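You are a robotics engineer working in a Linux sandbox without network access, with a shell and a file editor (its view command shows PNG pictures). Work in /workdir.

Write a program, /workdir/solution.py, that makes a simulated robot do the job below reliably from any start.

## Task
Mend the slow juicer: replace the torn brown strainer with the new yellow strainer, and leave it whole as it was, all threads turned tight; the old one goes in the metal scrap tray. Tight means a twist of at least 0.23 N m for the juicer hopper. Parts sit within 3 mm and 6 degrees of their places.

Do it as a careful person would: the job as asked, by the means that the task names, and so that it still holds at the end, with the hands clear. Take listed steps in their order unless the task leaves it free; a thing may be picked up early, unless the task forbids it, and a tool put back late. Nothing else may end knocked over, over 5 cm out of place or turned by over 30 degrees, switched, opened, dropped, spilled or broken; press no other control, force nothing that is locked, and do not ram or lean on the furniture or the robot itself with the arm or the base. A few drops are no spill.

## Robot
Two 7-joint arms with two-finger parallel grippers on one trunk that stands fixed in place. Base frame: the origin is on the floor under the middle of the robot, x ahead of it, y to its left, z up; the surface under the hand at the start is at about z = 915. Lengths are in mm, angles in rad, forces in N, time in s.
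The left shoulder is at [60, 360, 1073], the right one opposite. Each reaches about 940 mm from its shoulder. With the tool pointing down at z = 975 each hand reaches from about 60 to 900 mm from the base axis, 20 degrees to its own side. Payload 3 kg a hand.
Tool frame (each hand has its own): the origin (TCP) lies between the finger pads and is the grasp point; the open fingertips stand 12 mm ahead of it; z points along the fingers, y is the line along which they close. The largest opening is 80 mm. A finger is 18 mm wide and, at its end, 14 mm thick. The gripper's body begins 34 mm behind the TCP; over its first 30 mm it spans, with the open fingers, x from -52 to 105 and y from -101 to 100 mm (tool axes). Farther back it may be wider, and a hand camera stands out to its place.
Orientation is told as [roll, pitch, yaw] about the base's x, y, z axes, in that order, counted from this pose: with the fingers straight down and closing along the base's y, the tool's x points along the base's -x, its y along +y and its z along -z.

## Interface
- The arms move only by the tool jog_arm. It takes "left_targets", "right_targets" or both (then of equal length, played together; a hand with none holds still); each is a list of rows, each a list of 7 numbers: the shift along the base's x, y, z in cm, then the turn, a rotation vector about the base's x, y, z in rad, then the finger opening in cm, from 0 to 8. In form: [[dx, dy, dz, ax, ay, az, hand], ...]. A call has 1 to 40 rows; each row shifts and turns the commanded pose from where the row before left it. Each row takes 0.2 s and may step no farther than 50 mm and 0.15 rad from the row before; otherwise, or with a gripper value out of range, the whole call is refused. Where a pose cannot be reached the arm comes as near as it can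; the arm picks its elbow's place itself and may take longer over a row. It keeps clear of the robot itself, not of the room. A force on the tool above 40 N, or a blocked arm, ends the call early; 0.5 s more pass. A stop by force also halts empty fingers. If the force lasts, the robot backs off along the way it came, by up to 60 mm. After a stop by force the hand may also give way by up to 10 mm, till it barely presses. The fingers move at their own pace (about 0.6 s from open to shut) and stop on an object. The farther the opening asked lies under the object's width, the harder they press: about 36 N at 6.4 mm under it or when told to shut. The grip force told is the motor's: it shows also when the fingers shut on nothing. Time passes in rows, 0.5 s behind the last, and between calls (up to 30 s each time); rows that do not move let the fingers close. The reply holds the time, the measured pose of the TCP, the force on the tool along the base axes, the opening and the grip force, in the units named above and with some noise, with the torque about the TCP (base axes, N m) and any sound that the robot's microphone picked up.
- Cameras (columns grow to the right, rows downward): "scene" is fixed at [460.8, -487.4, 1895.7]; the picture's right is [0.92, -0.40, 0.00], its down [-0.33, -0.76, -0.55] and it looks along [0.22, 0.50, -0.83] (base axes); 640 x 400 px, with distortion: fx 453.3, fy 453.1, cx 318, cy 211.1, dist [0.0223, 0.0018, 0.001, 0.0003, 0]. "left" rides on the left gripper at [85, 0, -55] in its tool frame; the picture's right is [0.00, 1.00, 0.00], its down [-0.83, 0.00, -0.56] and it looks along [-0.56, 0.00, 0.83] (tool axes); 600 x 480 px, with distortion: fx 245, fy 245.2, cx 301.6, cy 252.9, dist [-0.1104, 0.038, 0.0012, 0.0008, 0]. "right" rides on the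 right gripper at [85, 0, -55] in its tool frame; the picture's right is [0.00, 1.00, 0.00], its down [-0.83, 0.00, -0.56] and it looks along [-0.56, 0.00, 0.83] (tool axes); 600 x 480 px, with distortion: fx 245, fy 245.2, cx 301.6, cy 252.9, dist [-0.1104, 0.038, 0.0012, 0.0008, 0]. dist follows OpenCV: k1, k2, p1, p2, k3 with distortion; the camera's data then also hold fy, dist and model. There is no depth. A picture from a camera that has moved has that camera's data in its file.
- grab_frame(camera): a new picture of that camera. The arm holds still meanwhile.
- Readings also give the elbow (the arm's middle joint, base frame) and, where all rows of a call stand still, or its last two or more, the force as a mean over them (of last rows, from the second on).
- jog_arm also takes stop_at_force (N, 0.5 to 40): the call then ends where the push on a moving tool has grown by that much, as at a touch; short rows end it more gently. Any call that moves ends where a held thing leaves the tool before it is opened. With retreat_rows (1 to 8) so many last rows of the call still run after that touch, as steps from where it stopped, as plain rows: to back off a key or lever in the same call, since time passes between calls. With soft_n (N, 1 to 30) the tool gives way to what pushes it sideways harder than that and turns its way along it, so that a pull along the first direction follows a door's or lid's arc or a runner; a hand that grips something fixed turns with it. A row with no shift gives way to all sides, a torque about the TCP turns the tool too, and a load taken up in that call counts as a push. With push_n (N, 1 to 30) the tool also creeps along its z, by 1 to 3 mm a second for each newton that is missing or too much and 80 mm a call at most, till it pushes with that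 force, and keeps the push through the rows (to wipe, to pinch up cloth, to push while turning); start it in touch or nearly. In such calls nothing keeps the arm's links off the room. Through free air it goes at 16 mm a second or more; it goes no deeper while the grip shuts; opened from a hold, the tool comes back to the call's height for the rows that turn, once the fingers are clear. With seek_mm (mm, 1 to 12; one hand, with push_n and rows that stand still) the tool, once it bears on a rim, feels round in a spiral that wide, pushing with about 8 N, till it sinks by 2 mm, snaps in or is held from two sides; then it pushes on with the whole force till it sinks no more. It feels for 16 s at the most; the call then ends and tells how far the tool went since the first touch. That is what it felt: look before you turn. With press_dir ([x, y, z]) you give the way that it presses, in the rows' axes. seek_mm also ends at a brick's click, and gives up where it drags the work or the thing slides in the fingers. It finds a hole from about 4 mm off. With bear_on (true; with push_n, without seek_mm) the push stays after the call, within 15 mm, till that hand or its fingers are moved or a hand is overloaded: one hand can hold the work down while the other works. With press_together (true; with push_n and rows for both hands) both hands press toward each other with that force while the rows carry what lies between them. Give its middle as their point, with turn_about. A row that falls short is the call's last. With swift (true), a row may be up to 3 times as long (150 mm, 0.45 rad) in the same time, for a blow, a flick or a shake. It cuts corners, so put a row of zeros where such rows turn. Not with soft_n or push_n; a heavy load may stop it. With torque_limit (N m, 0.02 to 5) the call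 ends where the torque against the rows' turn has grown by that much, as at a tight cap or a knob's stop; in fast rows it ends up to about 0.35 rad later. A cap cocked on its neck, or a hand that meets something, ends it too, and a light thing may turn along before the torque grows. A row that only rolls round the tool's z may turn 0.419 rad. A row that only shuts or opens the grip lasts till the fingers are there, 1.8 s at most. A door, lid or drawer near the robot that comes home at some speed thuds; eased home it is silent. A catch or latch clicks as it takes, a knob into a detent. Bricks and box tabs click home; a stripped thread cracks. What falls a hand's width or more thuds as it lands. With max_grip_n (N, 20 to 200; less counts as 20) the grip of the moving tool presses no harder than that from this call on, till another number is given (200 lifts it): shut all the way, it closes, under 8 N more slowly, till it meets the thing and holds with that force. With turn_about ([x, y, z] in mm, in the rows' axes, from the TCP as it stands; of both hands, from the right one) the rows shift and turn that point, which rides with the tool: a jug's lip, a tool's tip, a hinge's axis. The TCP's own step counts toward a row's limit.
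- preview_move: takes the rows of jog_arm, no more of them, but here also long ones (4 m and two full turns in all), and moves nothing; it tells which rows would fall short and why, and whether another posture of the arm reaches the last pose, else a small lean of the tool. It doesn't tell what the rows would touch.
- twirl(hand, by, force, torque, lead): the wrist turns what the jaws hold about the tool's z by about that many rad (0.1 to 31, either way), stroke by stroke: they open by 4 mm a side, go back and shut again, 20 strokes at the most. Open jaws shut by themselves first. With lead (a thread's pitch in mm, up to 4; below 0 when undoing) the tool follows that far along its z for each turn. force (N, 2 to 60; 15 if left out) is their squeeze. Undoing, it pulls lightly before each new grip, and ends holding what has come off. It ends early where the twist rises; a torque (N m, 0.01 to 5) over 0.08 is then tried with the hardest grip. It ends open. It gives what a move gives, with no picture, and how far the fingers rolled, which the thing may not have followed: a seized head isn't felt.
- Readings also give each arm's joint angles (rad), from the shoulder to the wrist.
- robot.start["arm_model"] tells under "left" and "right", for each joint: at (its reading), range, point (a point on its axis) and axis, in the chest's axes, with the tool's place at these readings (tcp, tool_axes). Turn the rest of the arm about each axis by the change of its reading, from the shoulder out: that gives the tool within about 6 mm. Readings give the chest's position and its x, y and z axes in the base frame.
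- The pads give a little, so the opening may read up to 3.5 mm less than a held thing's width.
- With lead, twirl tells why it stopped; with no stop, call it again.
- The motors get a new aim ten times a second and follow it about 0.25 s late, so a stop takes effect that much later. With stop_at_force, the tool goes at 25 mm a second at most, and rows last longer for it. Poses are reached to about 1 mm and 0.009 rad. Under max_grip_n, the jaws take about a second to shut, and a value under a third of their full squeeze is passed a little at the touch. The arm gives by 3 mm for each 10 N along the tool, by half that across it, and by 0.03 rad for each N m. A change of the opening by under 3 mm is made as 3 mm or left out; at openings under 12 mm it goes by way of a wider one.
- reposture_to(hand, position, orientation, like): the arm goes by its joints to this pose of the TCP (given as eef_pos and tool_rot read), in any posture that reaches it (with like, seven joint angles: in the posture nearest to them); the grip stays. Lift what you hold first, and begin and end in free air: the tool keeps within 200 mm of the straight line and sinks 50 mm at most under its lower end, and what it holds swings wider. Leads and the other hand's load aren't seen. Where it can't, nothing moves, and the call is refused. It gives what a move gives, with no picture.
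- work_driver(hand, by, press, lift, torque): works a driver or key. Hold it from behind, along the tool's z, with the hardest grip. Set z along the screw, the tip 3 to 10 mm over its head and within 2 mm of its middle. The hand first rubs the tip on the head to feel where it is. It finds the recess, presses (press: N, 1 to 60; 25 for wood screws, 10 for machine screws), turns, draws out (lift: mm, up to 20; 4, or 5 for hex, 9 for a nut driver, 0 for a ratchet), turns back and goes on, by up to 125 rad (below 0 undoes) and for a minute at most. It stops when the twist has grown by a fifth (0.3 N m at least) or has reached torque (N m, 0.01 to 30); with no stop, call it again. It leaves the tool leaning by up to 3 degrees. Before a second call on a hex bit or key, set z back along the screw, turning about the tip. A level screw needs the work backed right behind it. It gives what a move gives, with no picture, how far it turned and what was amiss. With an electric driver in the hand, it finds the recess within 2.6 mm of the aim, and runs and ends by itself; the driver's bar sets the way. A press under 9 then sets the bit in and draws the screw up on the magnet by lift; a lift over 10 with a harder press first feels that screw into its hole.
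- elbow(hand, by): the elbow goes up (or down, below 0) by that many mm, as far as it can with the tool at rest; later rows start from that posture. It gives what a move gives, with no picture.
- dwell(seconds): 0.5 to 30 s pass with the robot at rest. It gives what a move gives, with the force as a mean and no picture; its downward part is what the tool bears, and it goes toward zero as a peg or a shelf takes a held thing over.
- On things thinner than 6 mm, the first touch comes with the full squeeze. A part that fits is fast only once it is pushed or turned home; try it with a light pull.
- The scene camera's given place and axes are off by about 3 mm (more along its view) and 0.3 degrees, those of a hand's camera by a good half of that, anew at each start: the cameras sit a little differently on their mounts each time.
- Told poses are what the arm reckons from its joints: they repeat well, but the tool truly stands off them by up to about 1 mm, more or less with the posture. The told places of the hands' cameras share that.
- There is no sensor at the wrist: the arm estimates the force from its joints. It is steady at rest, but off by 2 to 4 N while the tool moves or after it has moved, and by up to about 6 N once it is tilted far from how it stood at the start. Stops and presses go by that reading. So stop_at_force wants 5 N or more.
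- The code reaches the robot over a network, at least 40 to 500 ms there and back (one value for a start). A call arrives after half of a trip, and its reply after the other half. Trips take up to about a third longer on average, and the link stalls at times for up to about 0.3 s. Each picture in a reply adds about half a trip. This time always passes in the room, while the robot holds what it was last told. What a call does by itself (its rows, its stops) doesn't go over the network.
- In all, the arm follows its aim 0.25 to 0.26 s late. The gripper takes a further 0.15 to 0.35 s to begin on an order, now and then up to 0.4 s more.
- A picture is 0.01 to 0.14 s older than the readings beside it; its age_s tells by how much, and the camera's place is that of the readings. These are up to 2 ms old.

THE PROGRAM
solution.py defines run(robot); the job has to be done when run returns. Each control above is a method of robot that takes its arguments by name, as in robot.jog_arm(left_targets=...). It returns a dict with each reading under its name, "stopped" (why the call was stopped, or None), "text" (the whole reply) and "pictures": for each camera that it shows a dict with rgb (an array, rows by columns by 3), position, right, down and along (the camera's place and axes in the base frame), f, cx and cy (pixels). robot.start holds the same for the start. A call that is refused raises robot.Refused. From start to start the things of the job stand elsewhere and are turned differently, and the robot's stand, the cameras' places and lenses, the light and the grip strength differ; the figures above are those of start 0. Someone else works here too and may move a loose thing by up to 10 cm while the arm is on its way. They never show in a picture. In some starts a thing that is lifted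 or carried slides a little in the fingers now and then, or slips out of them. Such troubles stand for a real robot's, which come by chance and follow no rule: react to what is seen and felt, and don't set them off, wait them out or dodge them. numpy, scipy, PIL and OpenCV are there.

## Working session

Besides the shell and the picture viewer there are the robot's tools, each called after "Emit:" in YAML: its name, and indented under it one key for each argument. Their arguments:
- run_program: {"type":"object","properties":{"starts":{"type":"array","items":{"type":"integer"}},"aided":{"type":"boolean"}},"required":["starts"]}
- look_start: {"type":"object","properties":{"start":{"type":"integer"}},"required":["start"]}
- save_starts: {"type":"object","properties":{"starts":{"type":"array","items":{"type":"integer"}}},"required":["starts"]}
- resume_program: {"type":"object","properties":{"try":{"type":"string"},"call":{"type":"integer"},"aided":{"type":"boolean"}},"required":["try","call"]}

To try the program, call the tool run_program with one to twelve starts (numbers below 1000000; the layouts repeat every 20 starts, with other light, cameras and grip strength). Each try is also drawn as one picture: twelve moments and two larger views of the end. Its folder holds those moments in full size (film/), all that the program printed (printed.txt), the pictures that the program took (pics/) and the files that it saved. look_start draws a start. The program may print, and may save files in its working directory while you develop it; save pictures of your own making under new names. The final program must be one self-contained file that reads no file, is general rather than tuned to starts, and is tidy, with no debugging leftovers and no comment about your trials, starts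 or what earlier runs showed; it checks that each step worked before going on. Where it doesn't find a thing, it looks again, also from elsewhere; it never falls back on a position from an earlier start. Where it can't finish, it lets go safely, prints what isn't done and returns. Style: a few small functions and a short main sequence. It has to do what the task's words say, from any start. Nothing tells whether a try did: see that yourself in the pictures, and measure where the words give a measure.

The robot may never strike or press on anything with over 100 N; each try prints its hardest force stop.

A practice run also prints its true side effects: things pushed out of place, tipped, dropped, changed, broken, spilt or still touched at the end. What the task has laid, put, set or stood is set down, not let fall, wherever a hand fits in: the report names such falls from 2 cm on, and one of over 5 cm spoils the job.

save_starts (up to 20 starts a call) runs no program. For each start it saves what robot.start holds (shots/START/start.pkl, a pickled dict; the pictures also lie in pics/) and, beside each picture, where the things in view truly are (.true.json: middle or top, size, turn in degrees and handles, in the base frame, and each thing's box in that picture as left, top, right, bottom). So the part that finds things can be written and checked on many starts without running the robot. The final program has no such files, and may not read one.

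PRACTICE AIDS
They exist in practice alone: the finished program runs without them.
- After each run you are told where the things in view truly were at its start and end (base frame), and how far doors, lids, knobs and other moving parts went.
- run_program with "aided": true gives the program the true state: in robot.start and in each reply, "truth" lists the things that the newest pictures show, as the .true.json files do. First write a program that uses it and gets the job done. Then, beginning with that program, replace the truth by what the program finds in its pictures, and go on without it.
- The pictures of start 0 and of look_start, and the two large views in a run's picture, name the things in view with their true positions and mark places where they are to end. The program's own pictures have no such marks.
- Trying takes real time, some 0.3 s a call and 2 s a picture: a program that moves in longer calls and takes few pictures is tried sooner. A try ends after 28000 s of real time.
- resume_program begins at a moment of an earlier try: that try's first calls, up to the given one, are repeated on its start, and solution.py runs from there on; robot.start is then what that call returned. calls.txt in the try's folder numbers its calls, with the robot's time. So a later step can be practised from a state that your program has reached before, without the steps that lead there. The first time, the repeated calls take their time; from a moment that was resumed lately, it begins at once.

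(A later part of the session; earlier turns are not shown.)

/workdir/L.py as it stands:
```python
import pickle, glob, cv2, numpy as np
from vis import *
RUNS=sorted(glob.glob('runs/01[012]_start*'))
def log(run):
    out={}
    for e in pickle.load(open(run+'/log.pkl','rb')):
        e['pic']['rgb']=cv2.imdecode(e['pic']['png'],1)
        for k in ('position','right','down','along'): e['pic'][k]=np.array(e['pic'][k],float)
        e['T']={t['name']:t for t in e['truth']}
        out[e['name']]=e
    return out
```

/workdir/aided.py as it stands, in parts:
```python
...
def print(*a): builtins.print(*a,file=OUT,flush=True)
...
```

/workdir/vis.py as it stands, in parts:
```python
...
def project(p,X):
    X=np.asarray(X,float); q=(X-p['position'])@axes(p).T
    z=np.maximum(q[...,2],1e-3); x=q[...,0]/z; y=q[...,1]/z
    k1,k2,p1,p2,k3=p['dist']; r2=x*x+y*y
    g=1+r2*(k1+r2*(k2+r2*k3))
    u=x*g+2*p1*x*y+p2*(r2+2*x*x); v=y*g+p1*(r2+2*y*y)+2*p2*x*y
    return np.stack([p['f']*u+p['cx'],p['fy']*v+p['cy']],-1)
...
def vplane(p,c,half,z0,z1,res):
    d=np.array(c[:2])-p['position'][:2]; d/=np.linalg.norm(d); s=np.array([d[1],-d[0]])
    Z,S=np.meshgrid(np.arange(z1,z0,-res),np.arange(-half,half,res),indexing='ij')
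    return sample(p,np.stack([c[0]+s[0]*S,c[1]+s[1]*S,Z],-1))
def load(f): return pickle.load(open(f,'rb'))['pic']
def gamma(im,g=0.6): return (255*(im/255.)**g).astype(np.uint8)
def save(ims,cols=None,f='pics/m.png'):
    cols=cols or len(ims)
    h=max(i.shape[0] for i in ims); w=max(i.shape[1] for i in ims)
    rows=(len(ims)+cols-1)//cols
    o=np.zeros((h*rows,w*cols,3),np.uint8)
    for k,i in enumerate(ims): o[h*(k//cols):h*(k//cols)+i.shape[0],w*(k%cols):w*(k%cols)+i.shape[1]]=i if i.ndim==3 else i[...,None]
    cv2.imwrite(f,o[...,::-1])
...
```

View /workdir/pics/m.png

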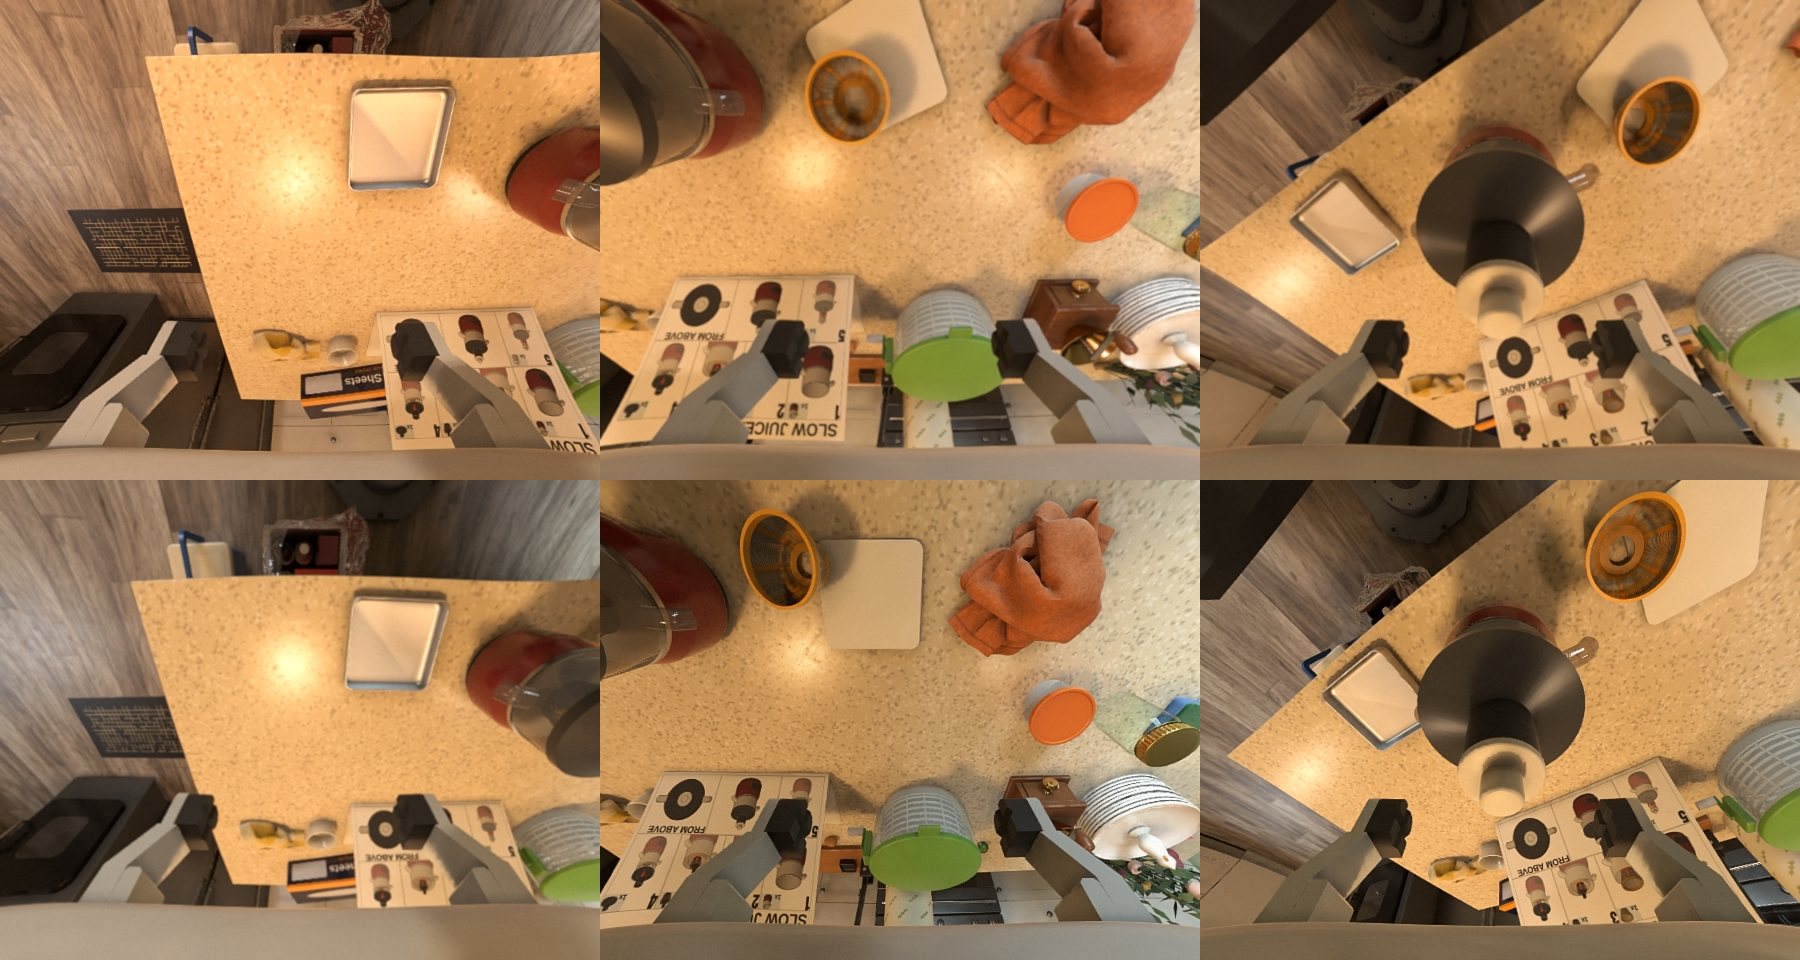

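```bash
cd /workdir && python3 -c "
from L import *
g=log('runs/012_start26')
print(list(g))
names=['above_pusher','grasp_pusher','gate_pusher','above_hopper','above_auger','grasp_auger','above_brown','lift2_brown','empty','near_yellow','ingate_yellow','done_yellow','find_auger','near_auger','done_auger','find_hopper','near_hopper','find_pusher','near_pusher','done_pusher']
save([cv2.resize(g[k]['pic']['rgb'],(400,320),interpolation=cv2.INTER_AREA) for k in names],5)
"
```

```text
['survey_r', 'survey_l', 'cal0', 'cal1', 'cal2', 'above_pusher', 'grasp_pusher', 'lift1_pusher', 'lift2_pusher', 'gate_pusher', 'over_pusher', 'parked_pusher', 'above_hopper', 'grasp_hopper', 'lift1_hopper', 'lift2_hopper', 'gate_hopper', 'over_hopper', 'parked_hopper', 'above_auger', 'grasp_auger', 'lift1_auger', 'lift2_auger', 'gate_auger', 'over_auger', 'parked_auger', 'above_brown', 'grasp_brown', 'lift1_brown', 'lift2_brown', 'gate_brown', 'over_brown', 'parked_brown', 'empty', 'find_yellow', 'find2_yellow', 'find3_yellow', 'near_yellow', 'regrasp_yellow', 'up1_yellow', 'ingate_yellow', 'inover_yellow', 'inlow_yellow', 'seat_yellow', 'done_yellow', 'find_auger', 'near_auger', 'regrasp_auger', 'up1_auger', 'ingate_auger', 'inover_auger', 'inlow_auger', 'seat_auger', 'done_auger', 'find_hopper', 'near_hopper', 'regrasp_hopper', 'up1_hopper', 'ingate_hopper', 'inover_hopper', 'seat_hopper', 'done_hopper', 'find_pusher', 'near_pusher', 'regrasp_pusher', 'up1_pusher', 'ingate_pusher', 'inover_pusher', 'seat_pusher', 'done_pusher']
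```

View /workdir/pics/m.png

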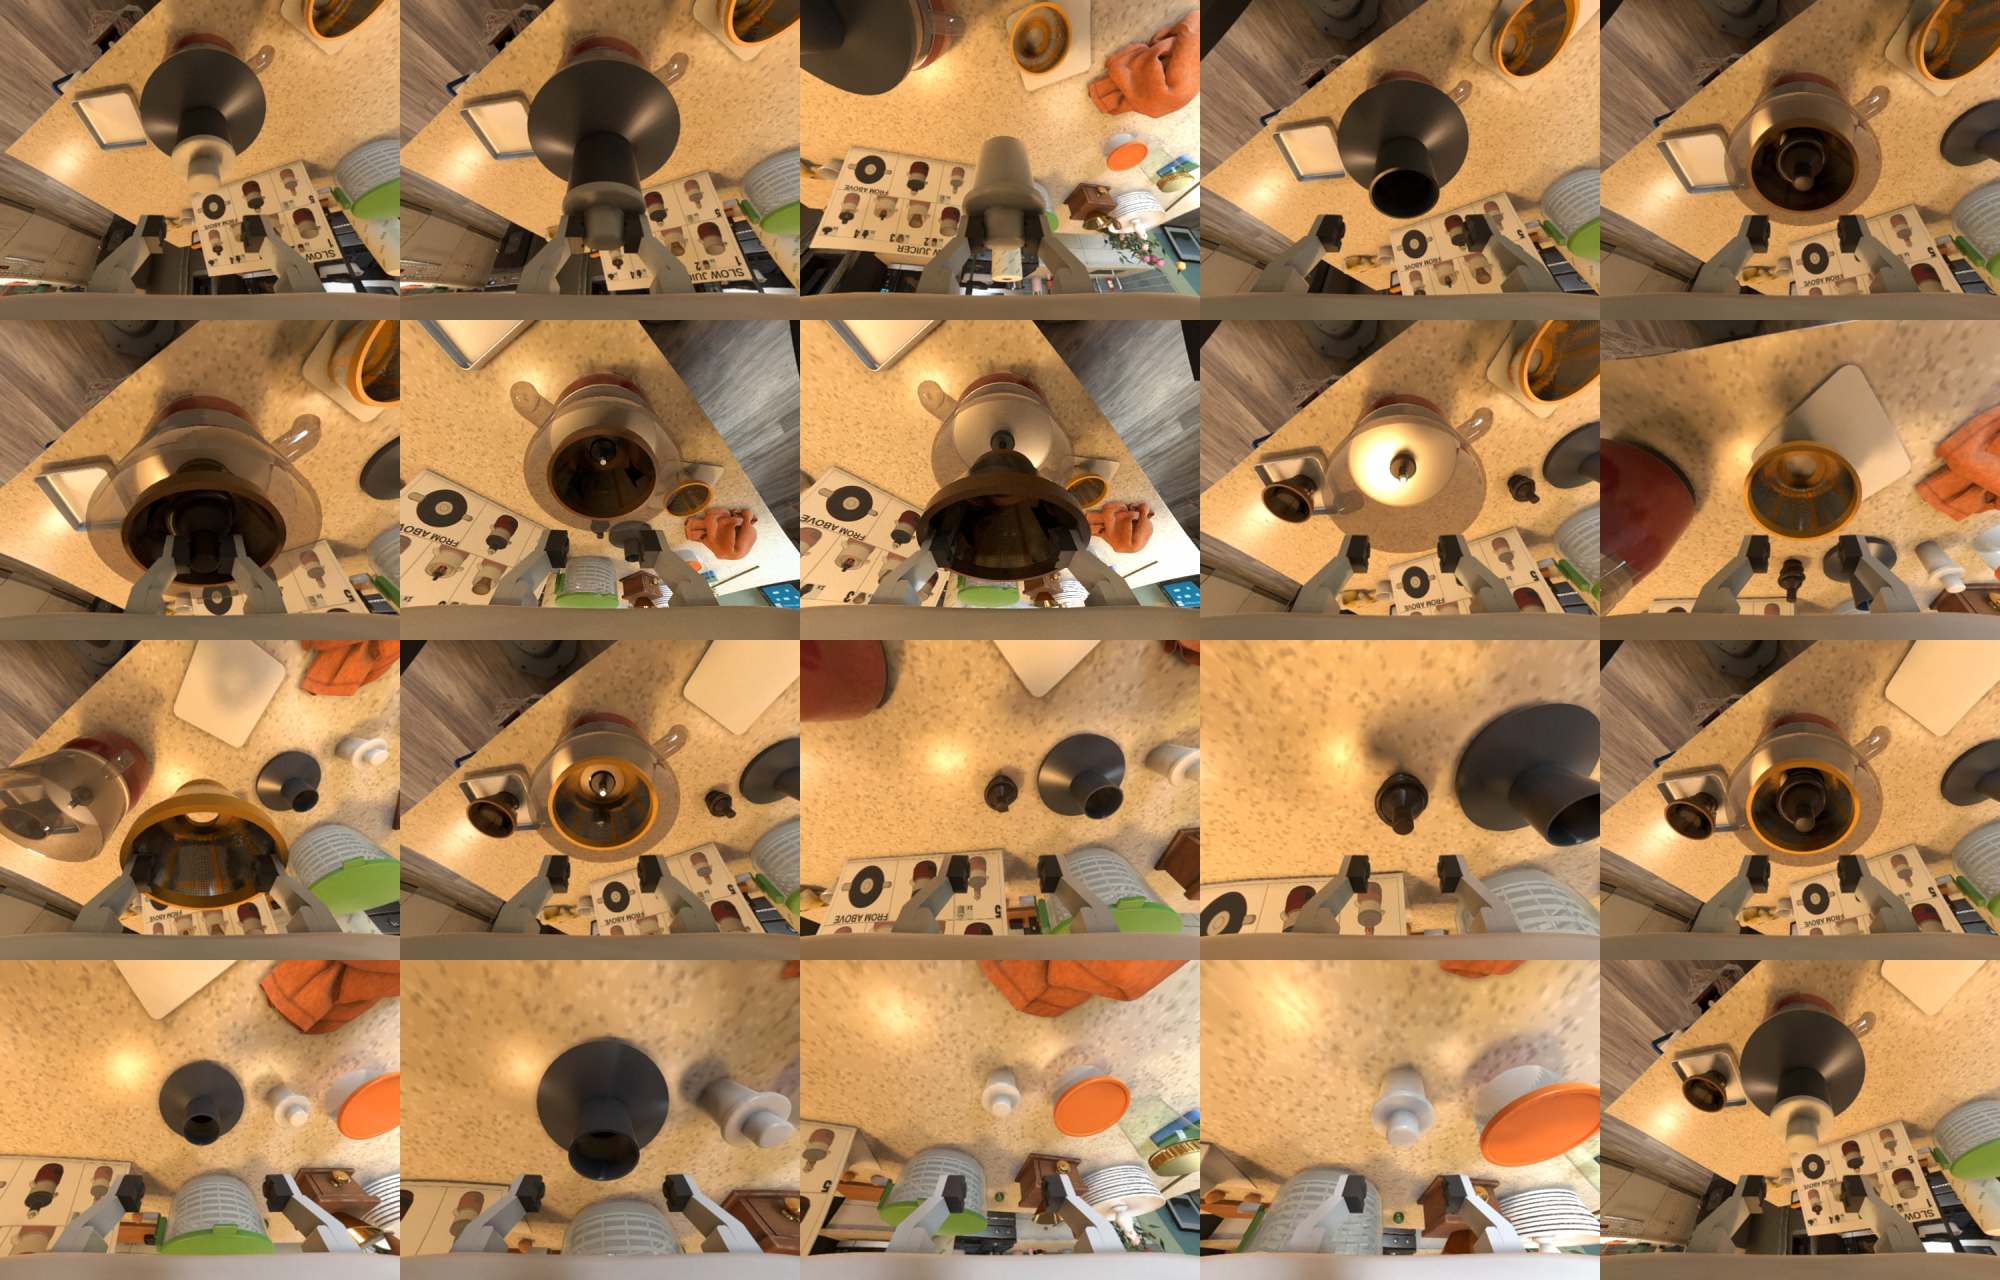

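```bash
cd /workdir && cat > geo.py <<'E'
import numpy as np, cv2
from vis import project
def outline(profile, eye, rings=(), gap=4.0):
    """profile: [(r,z)] bottom to top.  Returns points, tangents, ids"""
    prof=np.array(profile,float); d=np.hypot(eye[0],eye[1]); az=np.arctan2(eye[1],eye[0])
    P=[];T=[];I=[]
    for k,(r,z) in enumerate(list(profile)+list(rings)):
        a=az+np.linspace(0,2*np.pi,max(16,int(2*np.pi*r/gap)),endpoint=False)
        P.append(np.c_[r*np.cos(a),r*np.sin(a),np.full(len(a),z)]);T.append(np.c_[-np.sin(a),np.cos(a),0*a]);I+= [k]*len(a)
    for k,((r0,z0),(r1,z1)) in enumerate(zip(prof,prof[1:])):
        if z1-z0<5: continue
        s=(r1-r0)/(z1-z0); c=(r0-s*(z0-eye[2]))/max(d,1e-6)
        if abs(c)>=1: continue
        z=np.arange(z0+gap/2,z1,gap); r=r0+s*(z-z0)
        for a in (az+np.arccos(c),az-np.arccos(c)):
            P.append(np.c_[r*np.cos(a),r*np.sin(a),z]);T.append(np.tile([s*np.cos(a),s*np.sin(a),1],(len(z),1)));I+=[100+k]*len(z)
    P=np.vstack(P);T=np.vstack(T);I=np.array(I)
    zs=np.sort(np.r_[np.arange(0,prof[-1,1],2.),prof[:,1]-.01,prof[:,1]+.01]); zs=zs[(zs>0)&(zs<prof[-1,1])]
    rs=np.interp(zs,prof[:,1]+1e-6*np.arange(len(prof)),prof[:,0])
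    t=(zs[None]-P[:,2:])/(eye[2]-P[:,2:]); Q=P[:,None,:2]+t[...,None]*(eye[:2]-P[:,None,:2])
    hid=((t>1e-3)&(t<1)&(np.linalg.norm(Q,axis=2)<rs-0.3)).any(1)
    return P[~hid],T[~hid],I[~hid]
def overlay(pic,foot,profile,rings=(),R=np.eye(3),size=480,half=None,g=0.6,draw=True):
    P,T,I=outline(profile,R.T@(pic['position']-foot),rings)
    uv=project(pic,P@R.T+foot); c=(uv.max(0)+uv.min(0))/2; half=half or (uv.max(0)-uv.min(0)).max()*0.58
    s=size/(2*half); M=np.array([[s,0,size/2-s*c[0]],[0,s,size/2-s*c[1]]])
    im=cv2.warpAffine(pic['rgb'],M,(size,size),flags=cv2.INTER_CUBIC); im=(255*(im/255.)**g).astype(np.uint8)
    if draw:
        for q in uv: cv2.circle(im,tuple(int(v) for v in np.round(M@[*q,1])),1,(0,255,0),-1)
    return im
E
python3 -c "
from L import *
from geo import *
g=log('runs/012_start31')
PU=[(22.5,0),(22.5,55),(28,55),(28,60),(13,60),(13,80)]
HO=[(73.5,0),(73.5,13),(26,33),(26,85)]
AU=[(19,0),(19,40),(9,54),(9,72)]
ST=[(29,0),(29,8),(47,64),(50,64),(50,72)]
def F(e,n,h): return np.array(e['T'][n]['centre'])-[0,0,h/2]
ims=[]
for k,n,h,pr,ri in [('near_pusher','juicer pusher',80,PU,()),('near_hopper','juicer hopper',85,HO,[(23.5,85)]),('near_auger','juicer auger',72,AU,()),('near_yellow','new yellow strainer',72,ST,[(45,72)]),
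   ('near_hopper','juicer pusher',80,PU,()),('near_auger','juicer hopper',85,HO,[(23.5,85)]),('gate_auger','juicer auger',72,AU,()),('ingate_yellow','new yellow strainer',72,ST,[(45,72)]),
   ('gate_pusher','juicer pusher',80,PU,()),('gate_hopper','juicer hopper',85,HO,[(23.5,85)]),('near_yellow','juicer auger',72,AU,()),('above_auger','juicer auger',72,AU,())]:
    e=g[k]; ims.append(overlay(e['pic'],F(e,n,h),pr,ri,size=440,g=0.45 if 'auger' in n or 'hop' in n else 0.9))
save(ims,4)
"
```

```text
(no output)
```

View /workdir/pics/m.png

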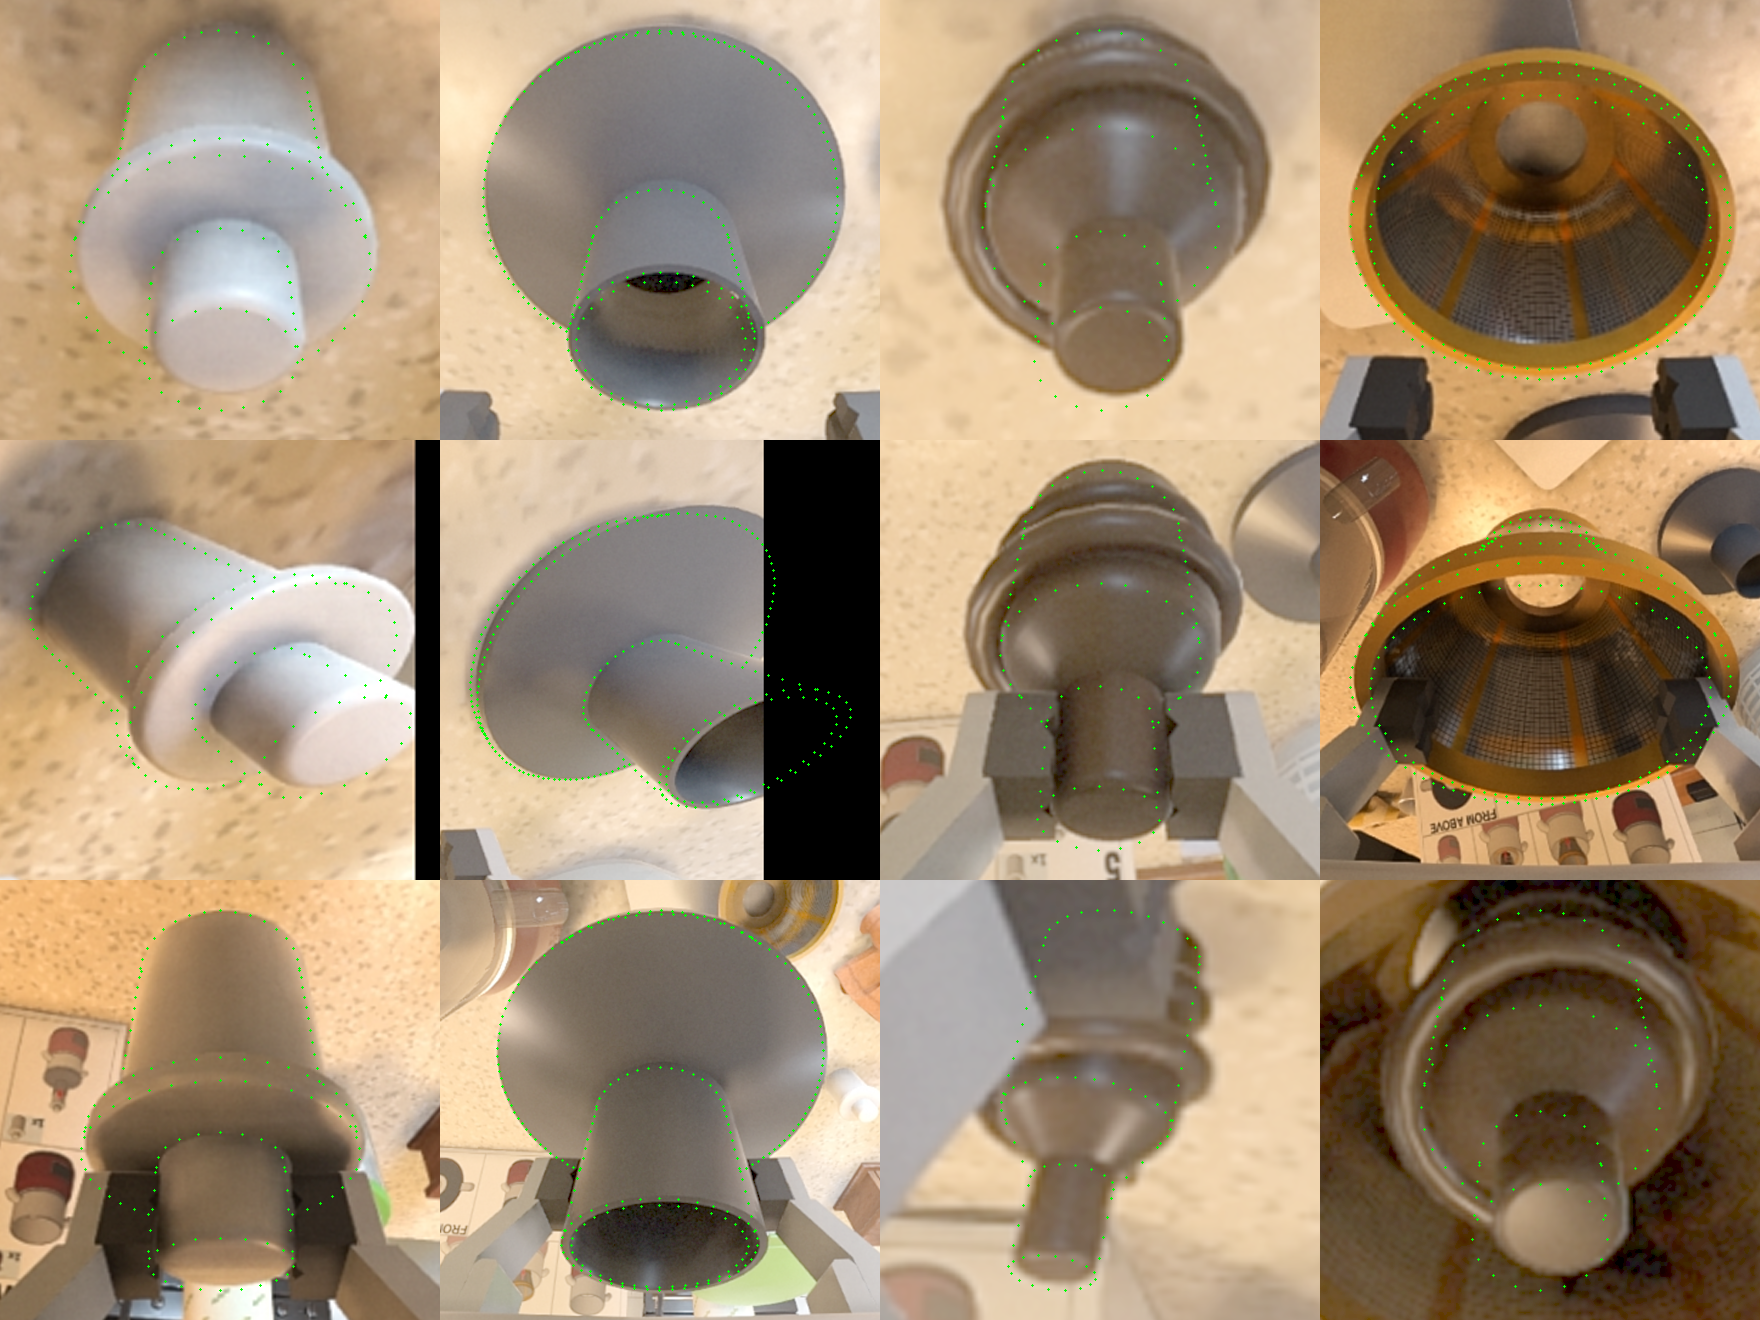

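```bash
cd /workdir && cat > ba.py <<'E'
# bundle: camera mount per run (6), per-picture pose noise ignored, ring params global
from L import *
from geo import outline
from scipy.spatial.transform import Rotation as Rot
from scipy.optimize import least_squares
import sys
def lab(rgb): return cv2.GaussianBlur(cv2.cvtColor(rgb.astype(np.float32)/255,cv2.COLOR_RGB2Lab),(0,0),0.7)*np.float32([1,1.3,1.3])
def edges(img,uv,n,w):
    s=np.arange(-w-1,w+1.01,0.5); t=n[:,::-1]*[1,-1]
    prof=0
    for a in (-1.5,0,1.5):
        q=(uv[:,None]+s[None,:,None]*n[:,None]+a*t[:,None]).astype(np.float32)
        prof=prof+cv2.remap(img,q[...,0],q[...,1],cv2.INTER_LINEAR)/3
    g=np.linalg.norm(prof[:,2:]-prof[:,:-2],axis=2); s=s[1:-1]
    peak=(g[:,1:-1]>=g[:,2:])&(g[:,1:-1]>=g[:,:-2])
    k=np.argmax(peak*g[:,1:-1]*np.exp(-(s[1:-1]/w)**2),1)+1; i=np.arange(len(k))
    a,b,c=g[i,k-1],g[i,k],g[i,k+1]
    return s[k]+0.25*(a-c)/np.minimum(a-2*b+c,-1e-6)*peak[i,k-1],b*peak[i,k-1]
M={'pusher':dict(n='juicer pusher',h=80,prof=[(22.5,0),(22.5,55),(28,55),(28,60),(13,60),(13,80)],rings=[]),
   'hopper':dict(n='juicer hopper',h=85,prof=[(73.5,0),(73.5,13),(26,33),(26,85)],rings=[(23.8,85)]),
   'auger':dict(n='juicer auger',h=72,prof=[(16,0),(22,44),(9,54),(9,72)],rings=[]),
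   'yellow':dict(n='new yellow strainer',h=72,prof=[(29,0),(29,8),(47,64),(50,64),(50,72)],rings=[(47,72)])}
VIEWS={'pusher':['near_pusher','find_pusher','parked_pusher','gate_pusher','ingate_pusher','cal0','cal1','cal2','above_pusher'],
 'hopper':['near_hopper','find_hopper','parked_hopper','gate_hopper','ingate_hopper','above_hopper','done_hopper','find_auger'],
 'auger':['near_auger','find_auger','parked_auger','gate_auger','ingate_auger','above_auger','done_auger'],
 'yellow':['near_yellow','find_yellow','find2_yellow','find3_yellow','ingate_yellow','done_yellow','done_auger']}
def cam(e,m):
    p=dict(e['pic']); R=e['R']; D=R@Rot.from_rotvec(m[3:]/300).as_matrix()@R.T
    p['position']=p['position']+R@m[:3]
    for k in ('right','down','along'): p[k]=D@p[k]
    return p
def obs(e,k,m,w):
    d=M[k]; t=e['T'].get(d['n'])
    if t is None or t['tilt']>0.6: return
    foot=np.array(t['centre'])-[0,0,d['h']/2]; p=cam(e,m)
    P,T,I=outline(d['prof'],p['position']-foot,d['rings'],3)
    uv=project(p,P+foot); tt=project(p,P+foot+T*0.1)-uv; n=tt[:,::-1]*[1,-1]; n/=np.linalg.norm(n,axis=1,keepdims=True)
    ok=(uv[:,0]>8)&(uv[:,0]<592)&(uv[:,1]>8)&((uv[:,1]<316)|((uv[:,1]<420)&(abs(uv[:,0]-p['cx'])<1.1*e['width'])))
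    if ok.sum()<20: return
    if 'lab' not in e: e['lab']=lab(p['rgb'])
    o,g=edges(e['lab'],uv[ok],n[ok],w); good=g>1.2
    return dict(e=e,k=k,foot=foot,P=P[ok][good],I=I[ok][good],n=n[ok][good],q=(uv[ok]+o[:,None]*n[ok])[good],g=g[good],Iall=I[ok])
G={r:log(r) for r in RUNS}
def res(o,m,dP=0): return ((project(cam(o['e'],m),o['P']+dP+o['foot'])-o['q'])*o['n']).sum(1)
mount={r:np.zeros(6) for r in RUNS}
for it,w in enumerate((7,4,3,2.5,2.5,2)):
    ALL=[]
    for r,g in G.items():
        O=[o for k in M for v in VIEWS[k] if v in g for o in [obs(g[v],k,mount[r],w)] if o]
        f=lambda m: np.concatenate([res(o,m)[::2] for o in O if o['k']!='auger'])
        mount[r]=least_squares(f,mount[r],loss='cauchy',f_scale=w/4).x
        for o in O: o['m']=mount[r]
        ALL+=O
    if it<2: continue
    for k,d in M.items():
        O=[o for o in ALL if o['k']==k]; rings=d['prof']+d['rings']; new=[]
        for j,(r0,z0) in enumerate(rings):
            A=[];b=[];tot=0;gs=[]
            for o in O:
                s=o['I']==j; tot+=(o['Iall']==j).sum()
                if not s.any(): continue
                u=o['P']*[1,1,0]/r0; r_=res(o,o['m'])
                A.append(np.c_[res(o,o['m'],u)-r_,res(o,o['m'],np.array([0,0,1.]))-r_][s]); b.append(r_[s]); gs.append(o['g'][s])
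            if not A: new.append((r0,z0)); continue
            A=np.vstack(A); b=np.concatenate(b)
            x=least_squares(lambda x:np.r_[A@x+b,x*3],[0,0],loss='cauchy',f_scale=0.6).x
            new.append((round(r0+x[0],2),round(z0+x[1],2)))
            if it==5: print(k,j,new[-1],'n',tot,'inl',round((abs(A@x+b)<1).sum()/tot,2),'g',np.round(np.median(np.concatenate(gs)),1))
        d['prof']=new[:len(d['prof'])]; d['rings']=new[len(d['prof']):]
for r in RUNS: print(r,np.round(mount[r][:3],1),np.round(np.degrees(mount[r][3:]/300),2))
pickle.dump((M,mount),open('ba.pkl','wb'))
E
time python3 ba.py
```

```text
pusher 0 (np.float64(22.77), np.float64(2.69)) n 3013 inl 0.41 g 4.0
pusher 2 (np.float64(28.15), np.float64(54.57)) n 3851 inl 0.65 g 9.5
pusher 3 (np.float64(27.38), np.float64(59.45)) n 5801 inl 0.56 g 4.7
pusher 4 (np.float64(13.02), np.float64(60.57)) n 1884 inl 0.64 g 4.0
pusher 5 (np.float64(11.48), np.float64(79.34)) n 2961 inl 0.58 g 4.6
hopper 0 (np.float64(72.67), np.float64(-1.9)) n 3244 inl 0.81 g 9.8
hopper 1 (np.float64(73.45), np.float64(13.74)) n 13137 inl 0.85 g 15.0
hopper 2 (np.float64(26.91), np.float64(31.91)) n 2828 inl 0.65 g 2.1
hopper 3 (np.float64(26.89), np.float64(85.05)) n 5292 inl 0.75 g 12.3
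hopper 4 (np.float64(25.31), np.float64(86.64)) n 4907 inl 0.66 g 12.1
auger 0 (np.float64(16.19), np.float64(2.17)) n 1370 inl 0.42 g 2.9
auger 1 (np.float64(22.21), np.float64(44.83)) n 3589 inl 0.33 g 5.3
auger 2 (np.float64(8.52), np.float64(50.73)) n 850 inl 0.55 g 2.5
auger 3 (np.float64(7.9), np.float64(71.54)) n 1477 inl 0.59 g 8.4
yellow 0 (np.float64(30.5), np.float64(1.14)) n 420 inl 0.75 g 12.8
yellow 1 (np.float64(30.14), np.float64(8.21)) n 225 inl 0.48 g 8.0
yellow 3 (np.float64(49.8), np.float64(61.45)) n 2838 inl 0.76 g 11.0
yellow 4 (np.float64(49.97), np.float64(71.87)) n 8104 inl 0.82 g 11.4
yellow 5 (np.float64(45.64), np.float64(71.62)) n 2375 inl 0.77 g 12.9
runs/010_start3 [ 2.4  1.2 -2.4] [-0.1  -0.21 -0.16]
runs/010_start7 [ 0.2 -1.4 -4.2] [-0.31 -0.1  -0.08]
runs/011_start1 [-0.7  0.4 -2.6] [-0.26 -0.09  0.16]
runs/011_start12 [-0.7  0.   0.1] [-0.36 -0.07  0.23]
runs/011_start17 [-2.9  1.6  1.4] [ 0.03 -0.09  0.1 ]
runs/011_start2 [ 1.1 -0.6 -3.8] [-0.07  0.01  0.17]
runs/011_start25 [-1.   0.6  1.3] [ 0.13 -0.31  0.12]
runs/011_start8 [ 0.7  0.9 -0.7] [-0.01 -0.16 -0.15]
runs/012_start20 [ 0.4  0.7 -2.7] [-0.21 -0.11 -0.19]
runs/012_start24 [-0.3 -0.8 -2.2] [-0.2   0.04 -0.13]
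runs/012_start26 [ 2.5 -1.6 -1.5] [-0.06 -0.06  0.28]
runs/012_start30 [ 4.   0.1 -4.8] [-0.1  -0.08 -0.09]
runs/012_start31 [-2.2 -0.8  1.2] [ 0.23 -0.15  0.02]
runs/012_start34 [ 1.   2.8 -1.5] [-0.1  -0.08 -0.08]
runs/012_start35 [ 0.1 -1.  -1. ] [ 0.02 -0.11 -0.03]
runs/012_start38 [-0.6  1.2  0.6] [-0.08 -0.06 -0.13]
real	0m23.452s
user	0m31.401s
sys	0m3.322s
```

```bash
cd /workdir && cat > ov.py <<'E'
from L import *
from geo import *
from scipy.spatial.transform import Rotation as Rot
M,mount=pickle.load(open('ba.pkl','rb'))
def cam(e,m):
    p=dict(e['pic']); R=e['R']; D=R@Rot.from_rotvec(m[3:]/300).as_matrix()@R.T
    p['position']=p['position']+R@m[:3]
    for k in ('right','down','along'): p[k]=D@p[k]
    return p
def F(e,n,h): return np.array(e['T'][n]['centre'])-[0,0,h/2]
E
python3 -c "
from ov import *
r='runs/012_start31'; g=log(r); m=mount[r]
ims=[]
for k,n,h,half,gm in [('gate_pusher','juicer pusher',80,40,1),('near_yellow','juicer hopper',85,80,.5),('gate_auger','juicer auger',72,40,.4),('regrasp_yellow','juicer auger',72,40,.4),
  ('regrasp_hopper','juicer pusher',80,40,1),('gate_auger','juicer hopper',85,80,.5),('inover_yellow','juicer auger',72,40,.4),('find2_yellow','juicer auger',72,40,.4)]:
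    e=g[k]; f=F(e,n,h); p=cam(e,m); res=0.2 if half==40 else 0.4
    im=gamma(vplane(p,f,half,f[2]-20,f[2]+half*2.5-10,res),gm)
    for z in range(0,100,10):
        for x in range(-half+10,half,10): cv2.circle(im,(int((x+half)/res),int((half*2.5-10-z)/res)),1,(0,255,0),-1)
    d=p['position']-f; cv2.putText(im,'el %.0f'%np.degrees(np.arctan2(d[2]-40,np.hypot(*d[:2]))),(5,20),0,0.6,(0,255,0)); ims.append(im)
save(ims,4)
"
```

```text
(no output)
```

View /workdir/pics/m.png

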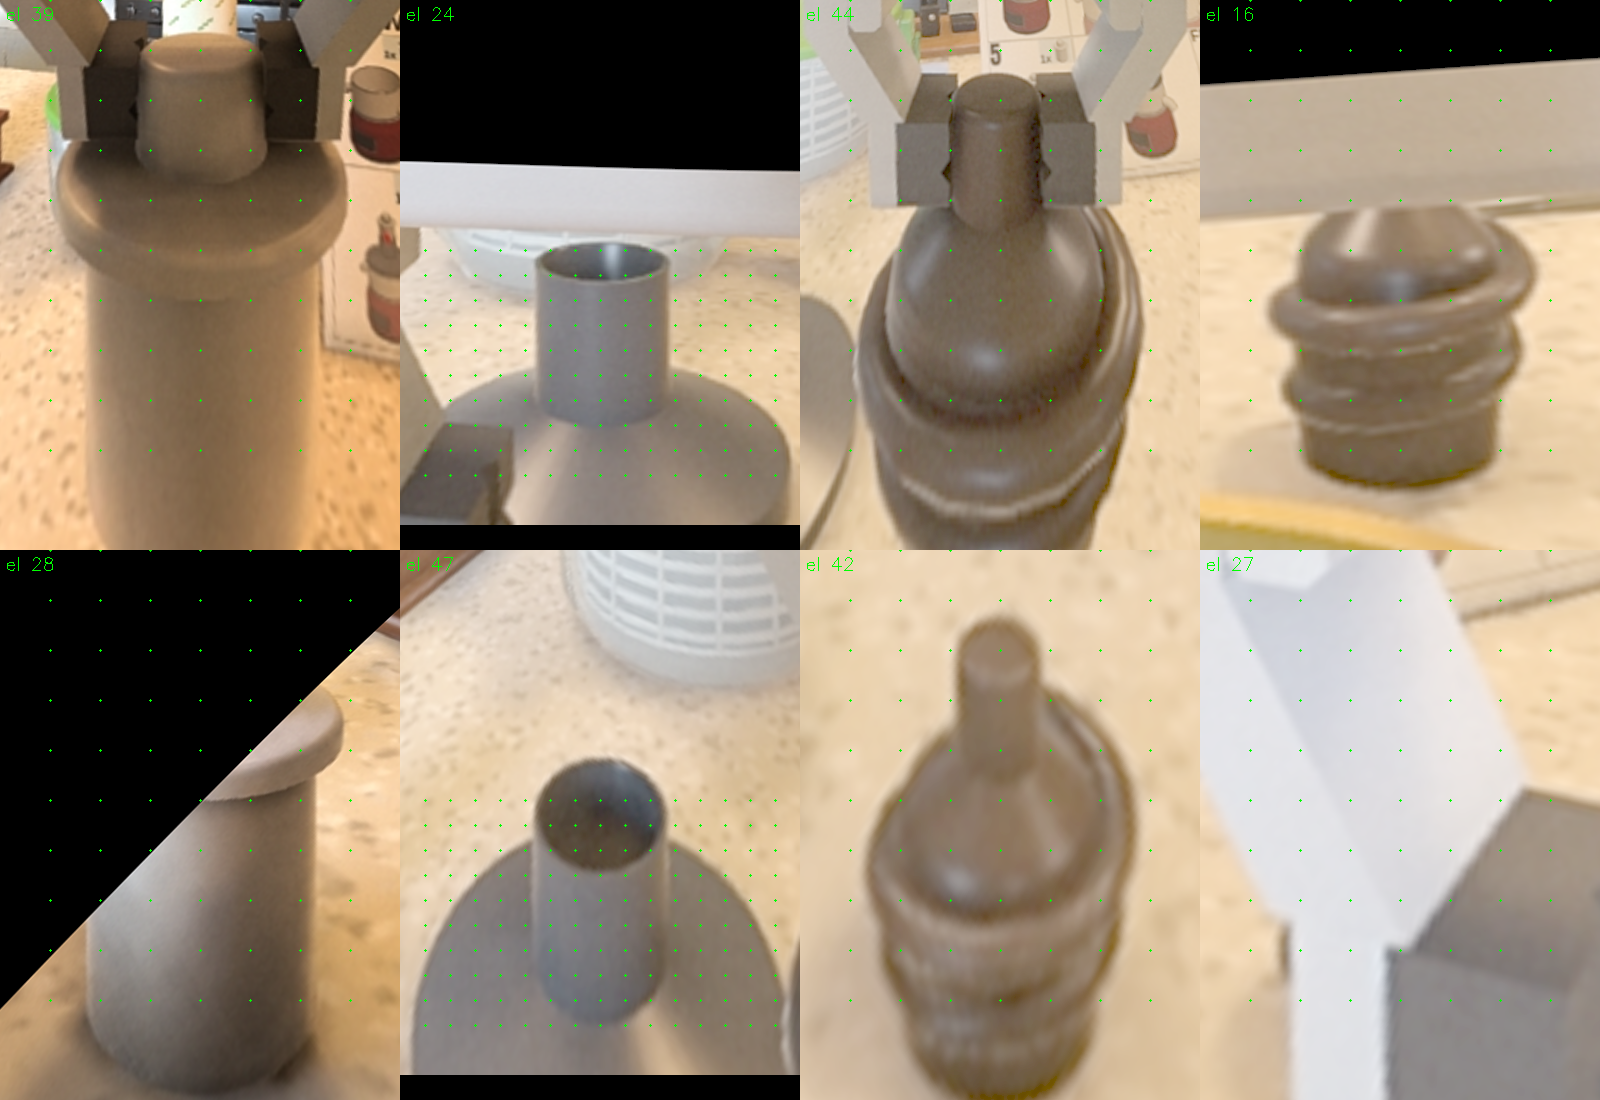

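```bash
cd /workdir && python3 -c "
from ov import *
ims=[]
for r in RUNS:
    g=log(r)
    for k,n,h in [('parked_pusher','juicer pusher',80),('find_pusher','juicer pusher',80),('find_yellow','new yellow strainer',72)]:
        if k not in g: ims.append(np.zeros((160,160,3),np.uint8)); continue
        e=g[k]; p=e['pic']; c=project(p,np.array(e['T'][n]['centre'])); ims.append(cv2.getRectSubPix(p['rgb'],(160,160),(float(c[0]),float(c[1]))))
save(ims,12)
"
```

```text
(no output)
```

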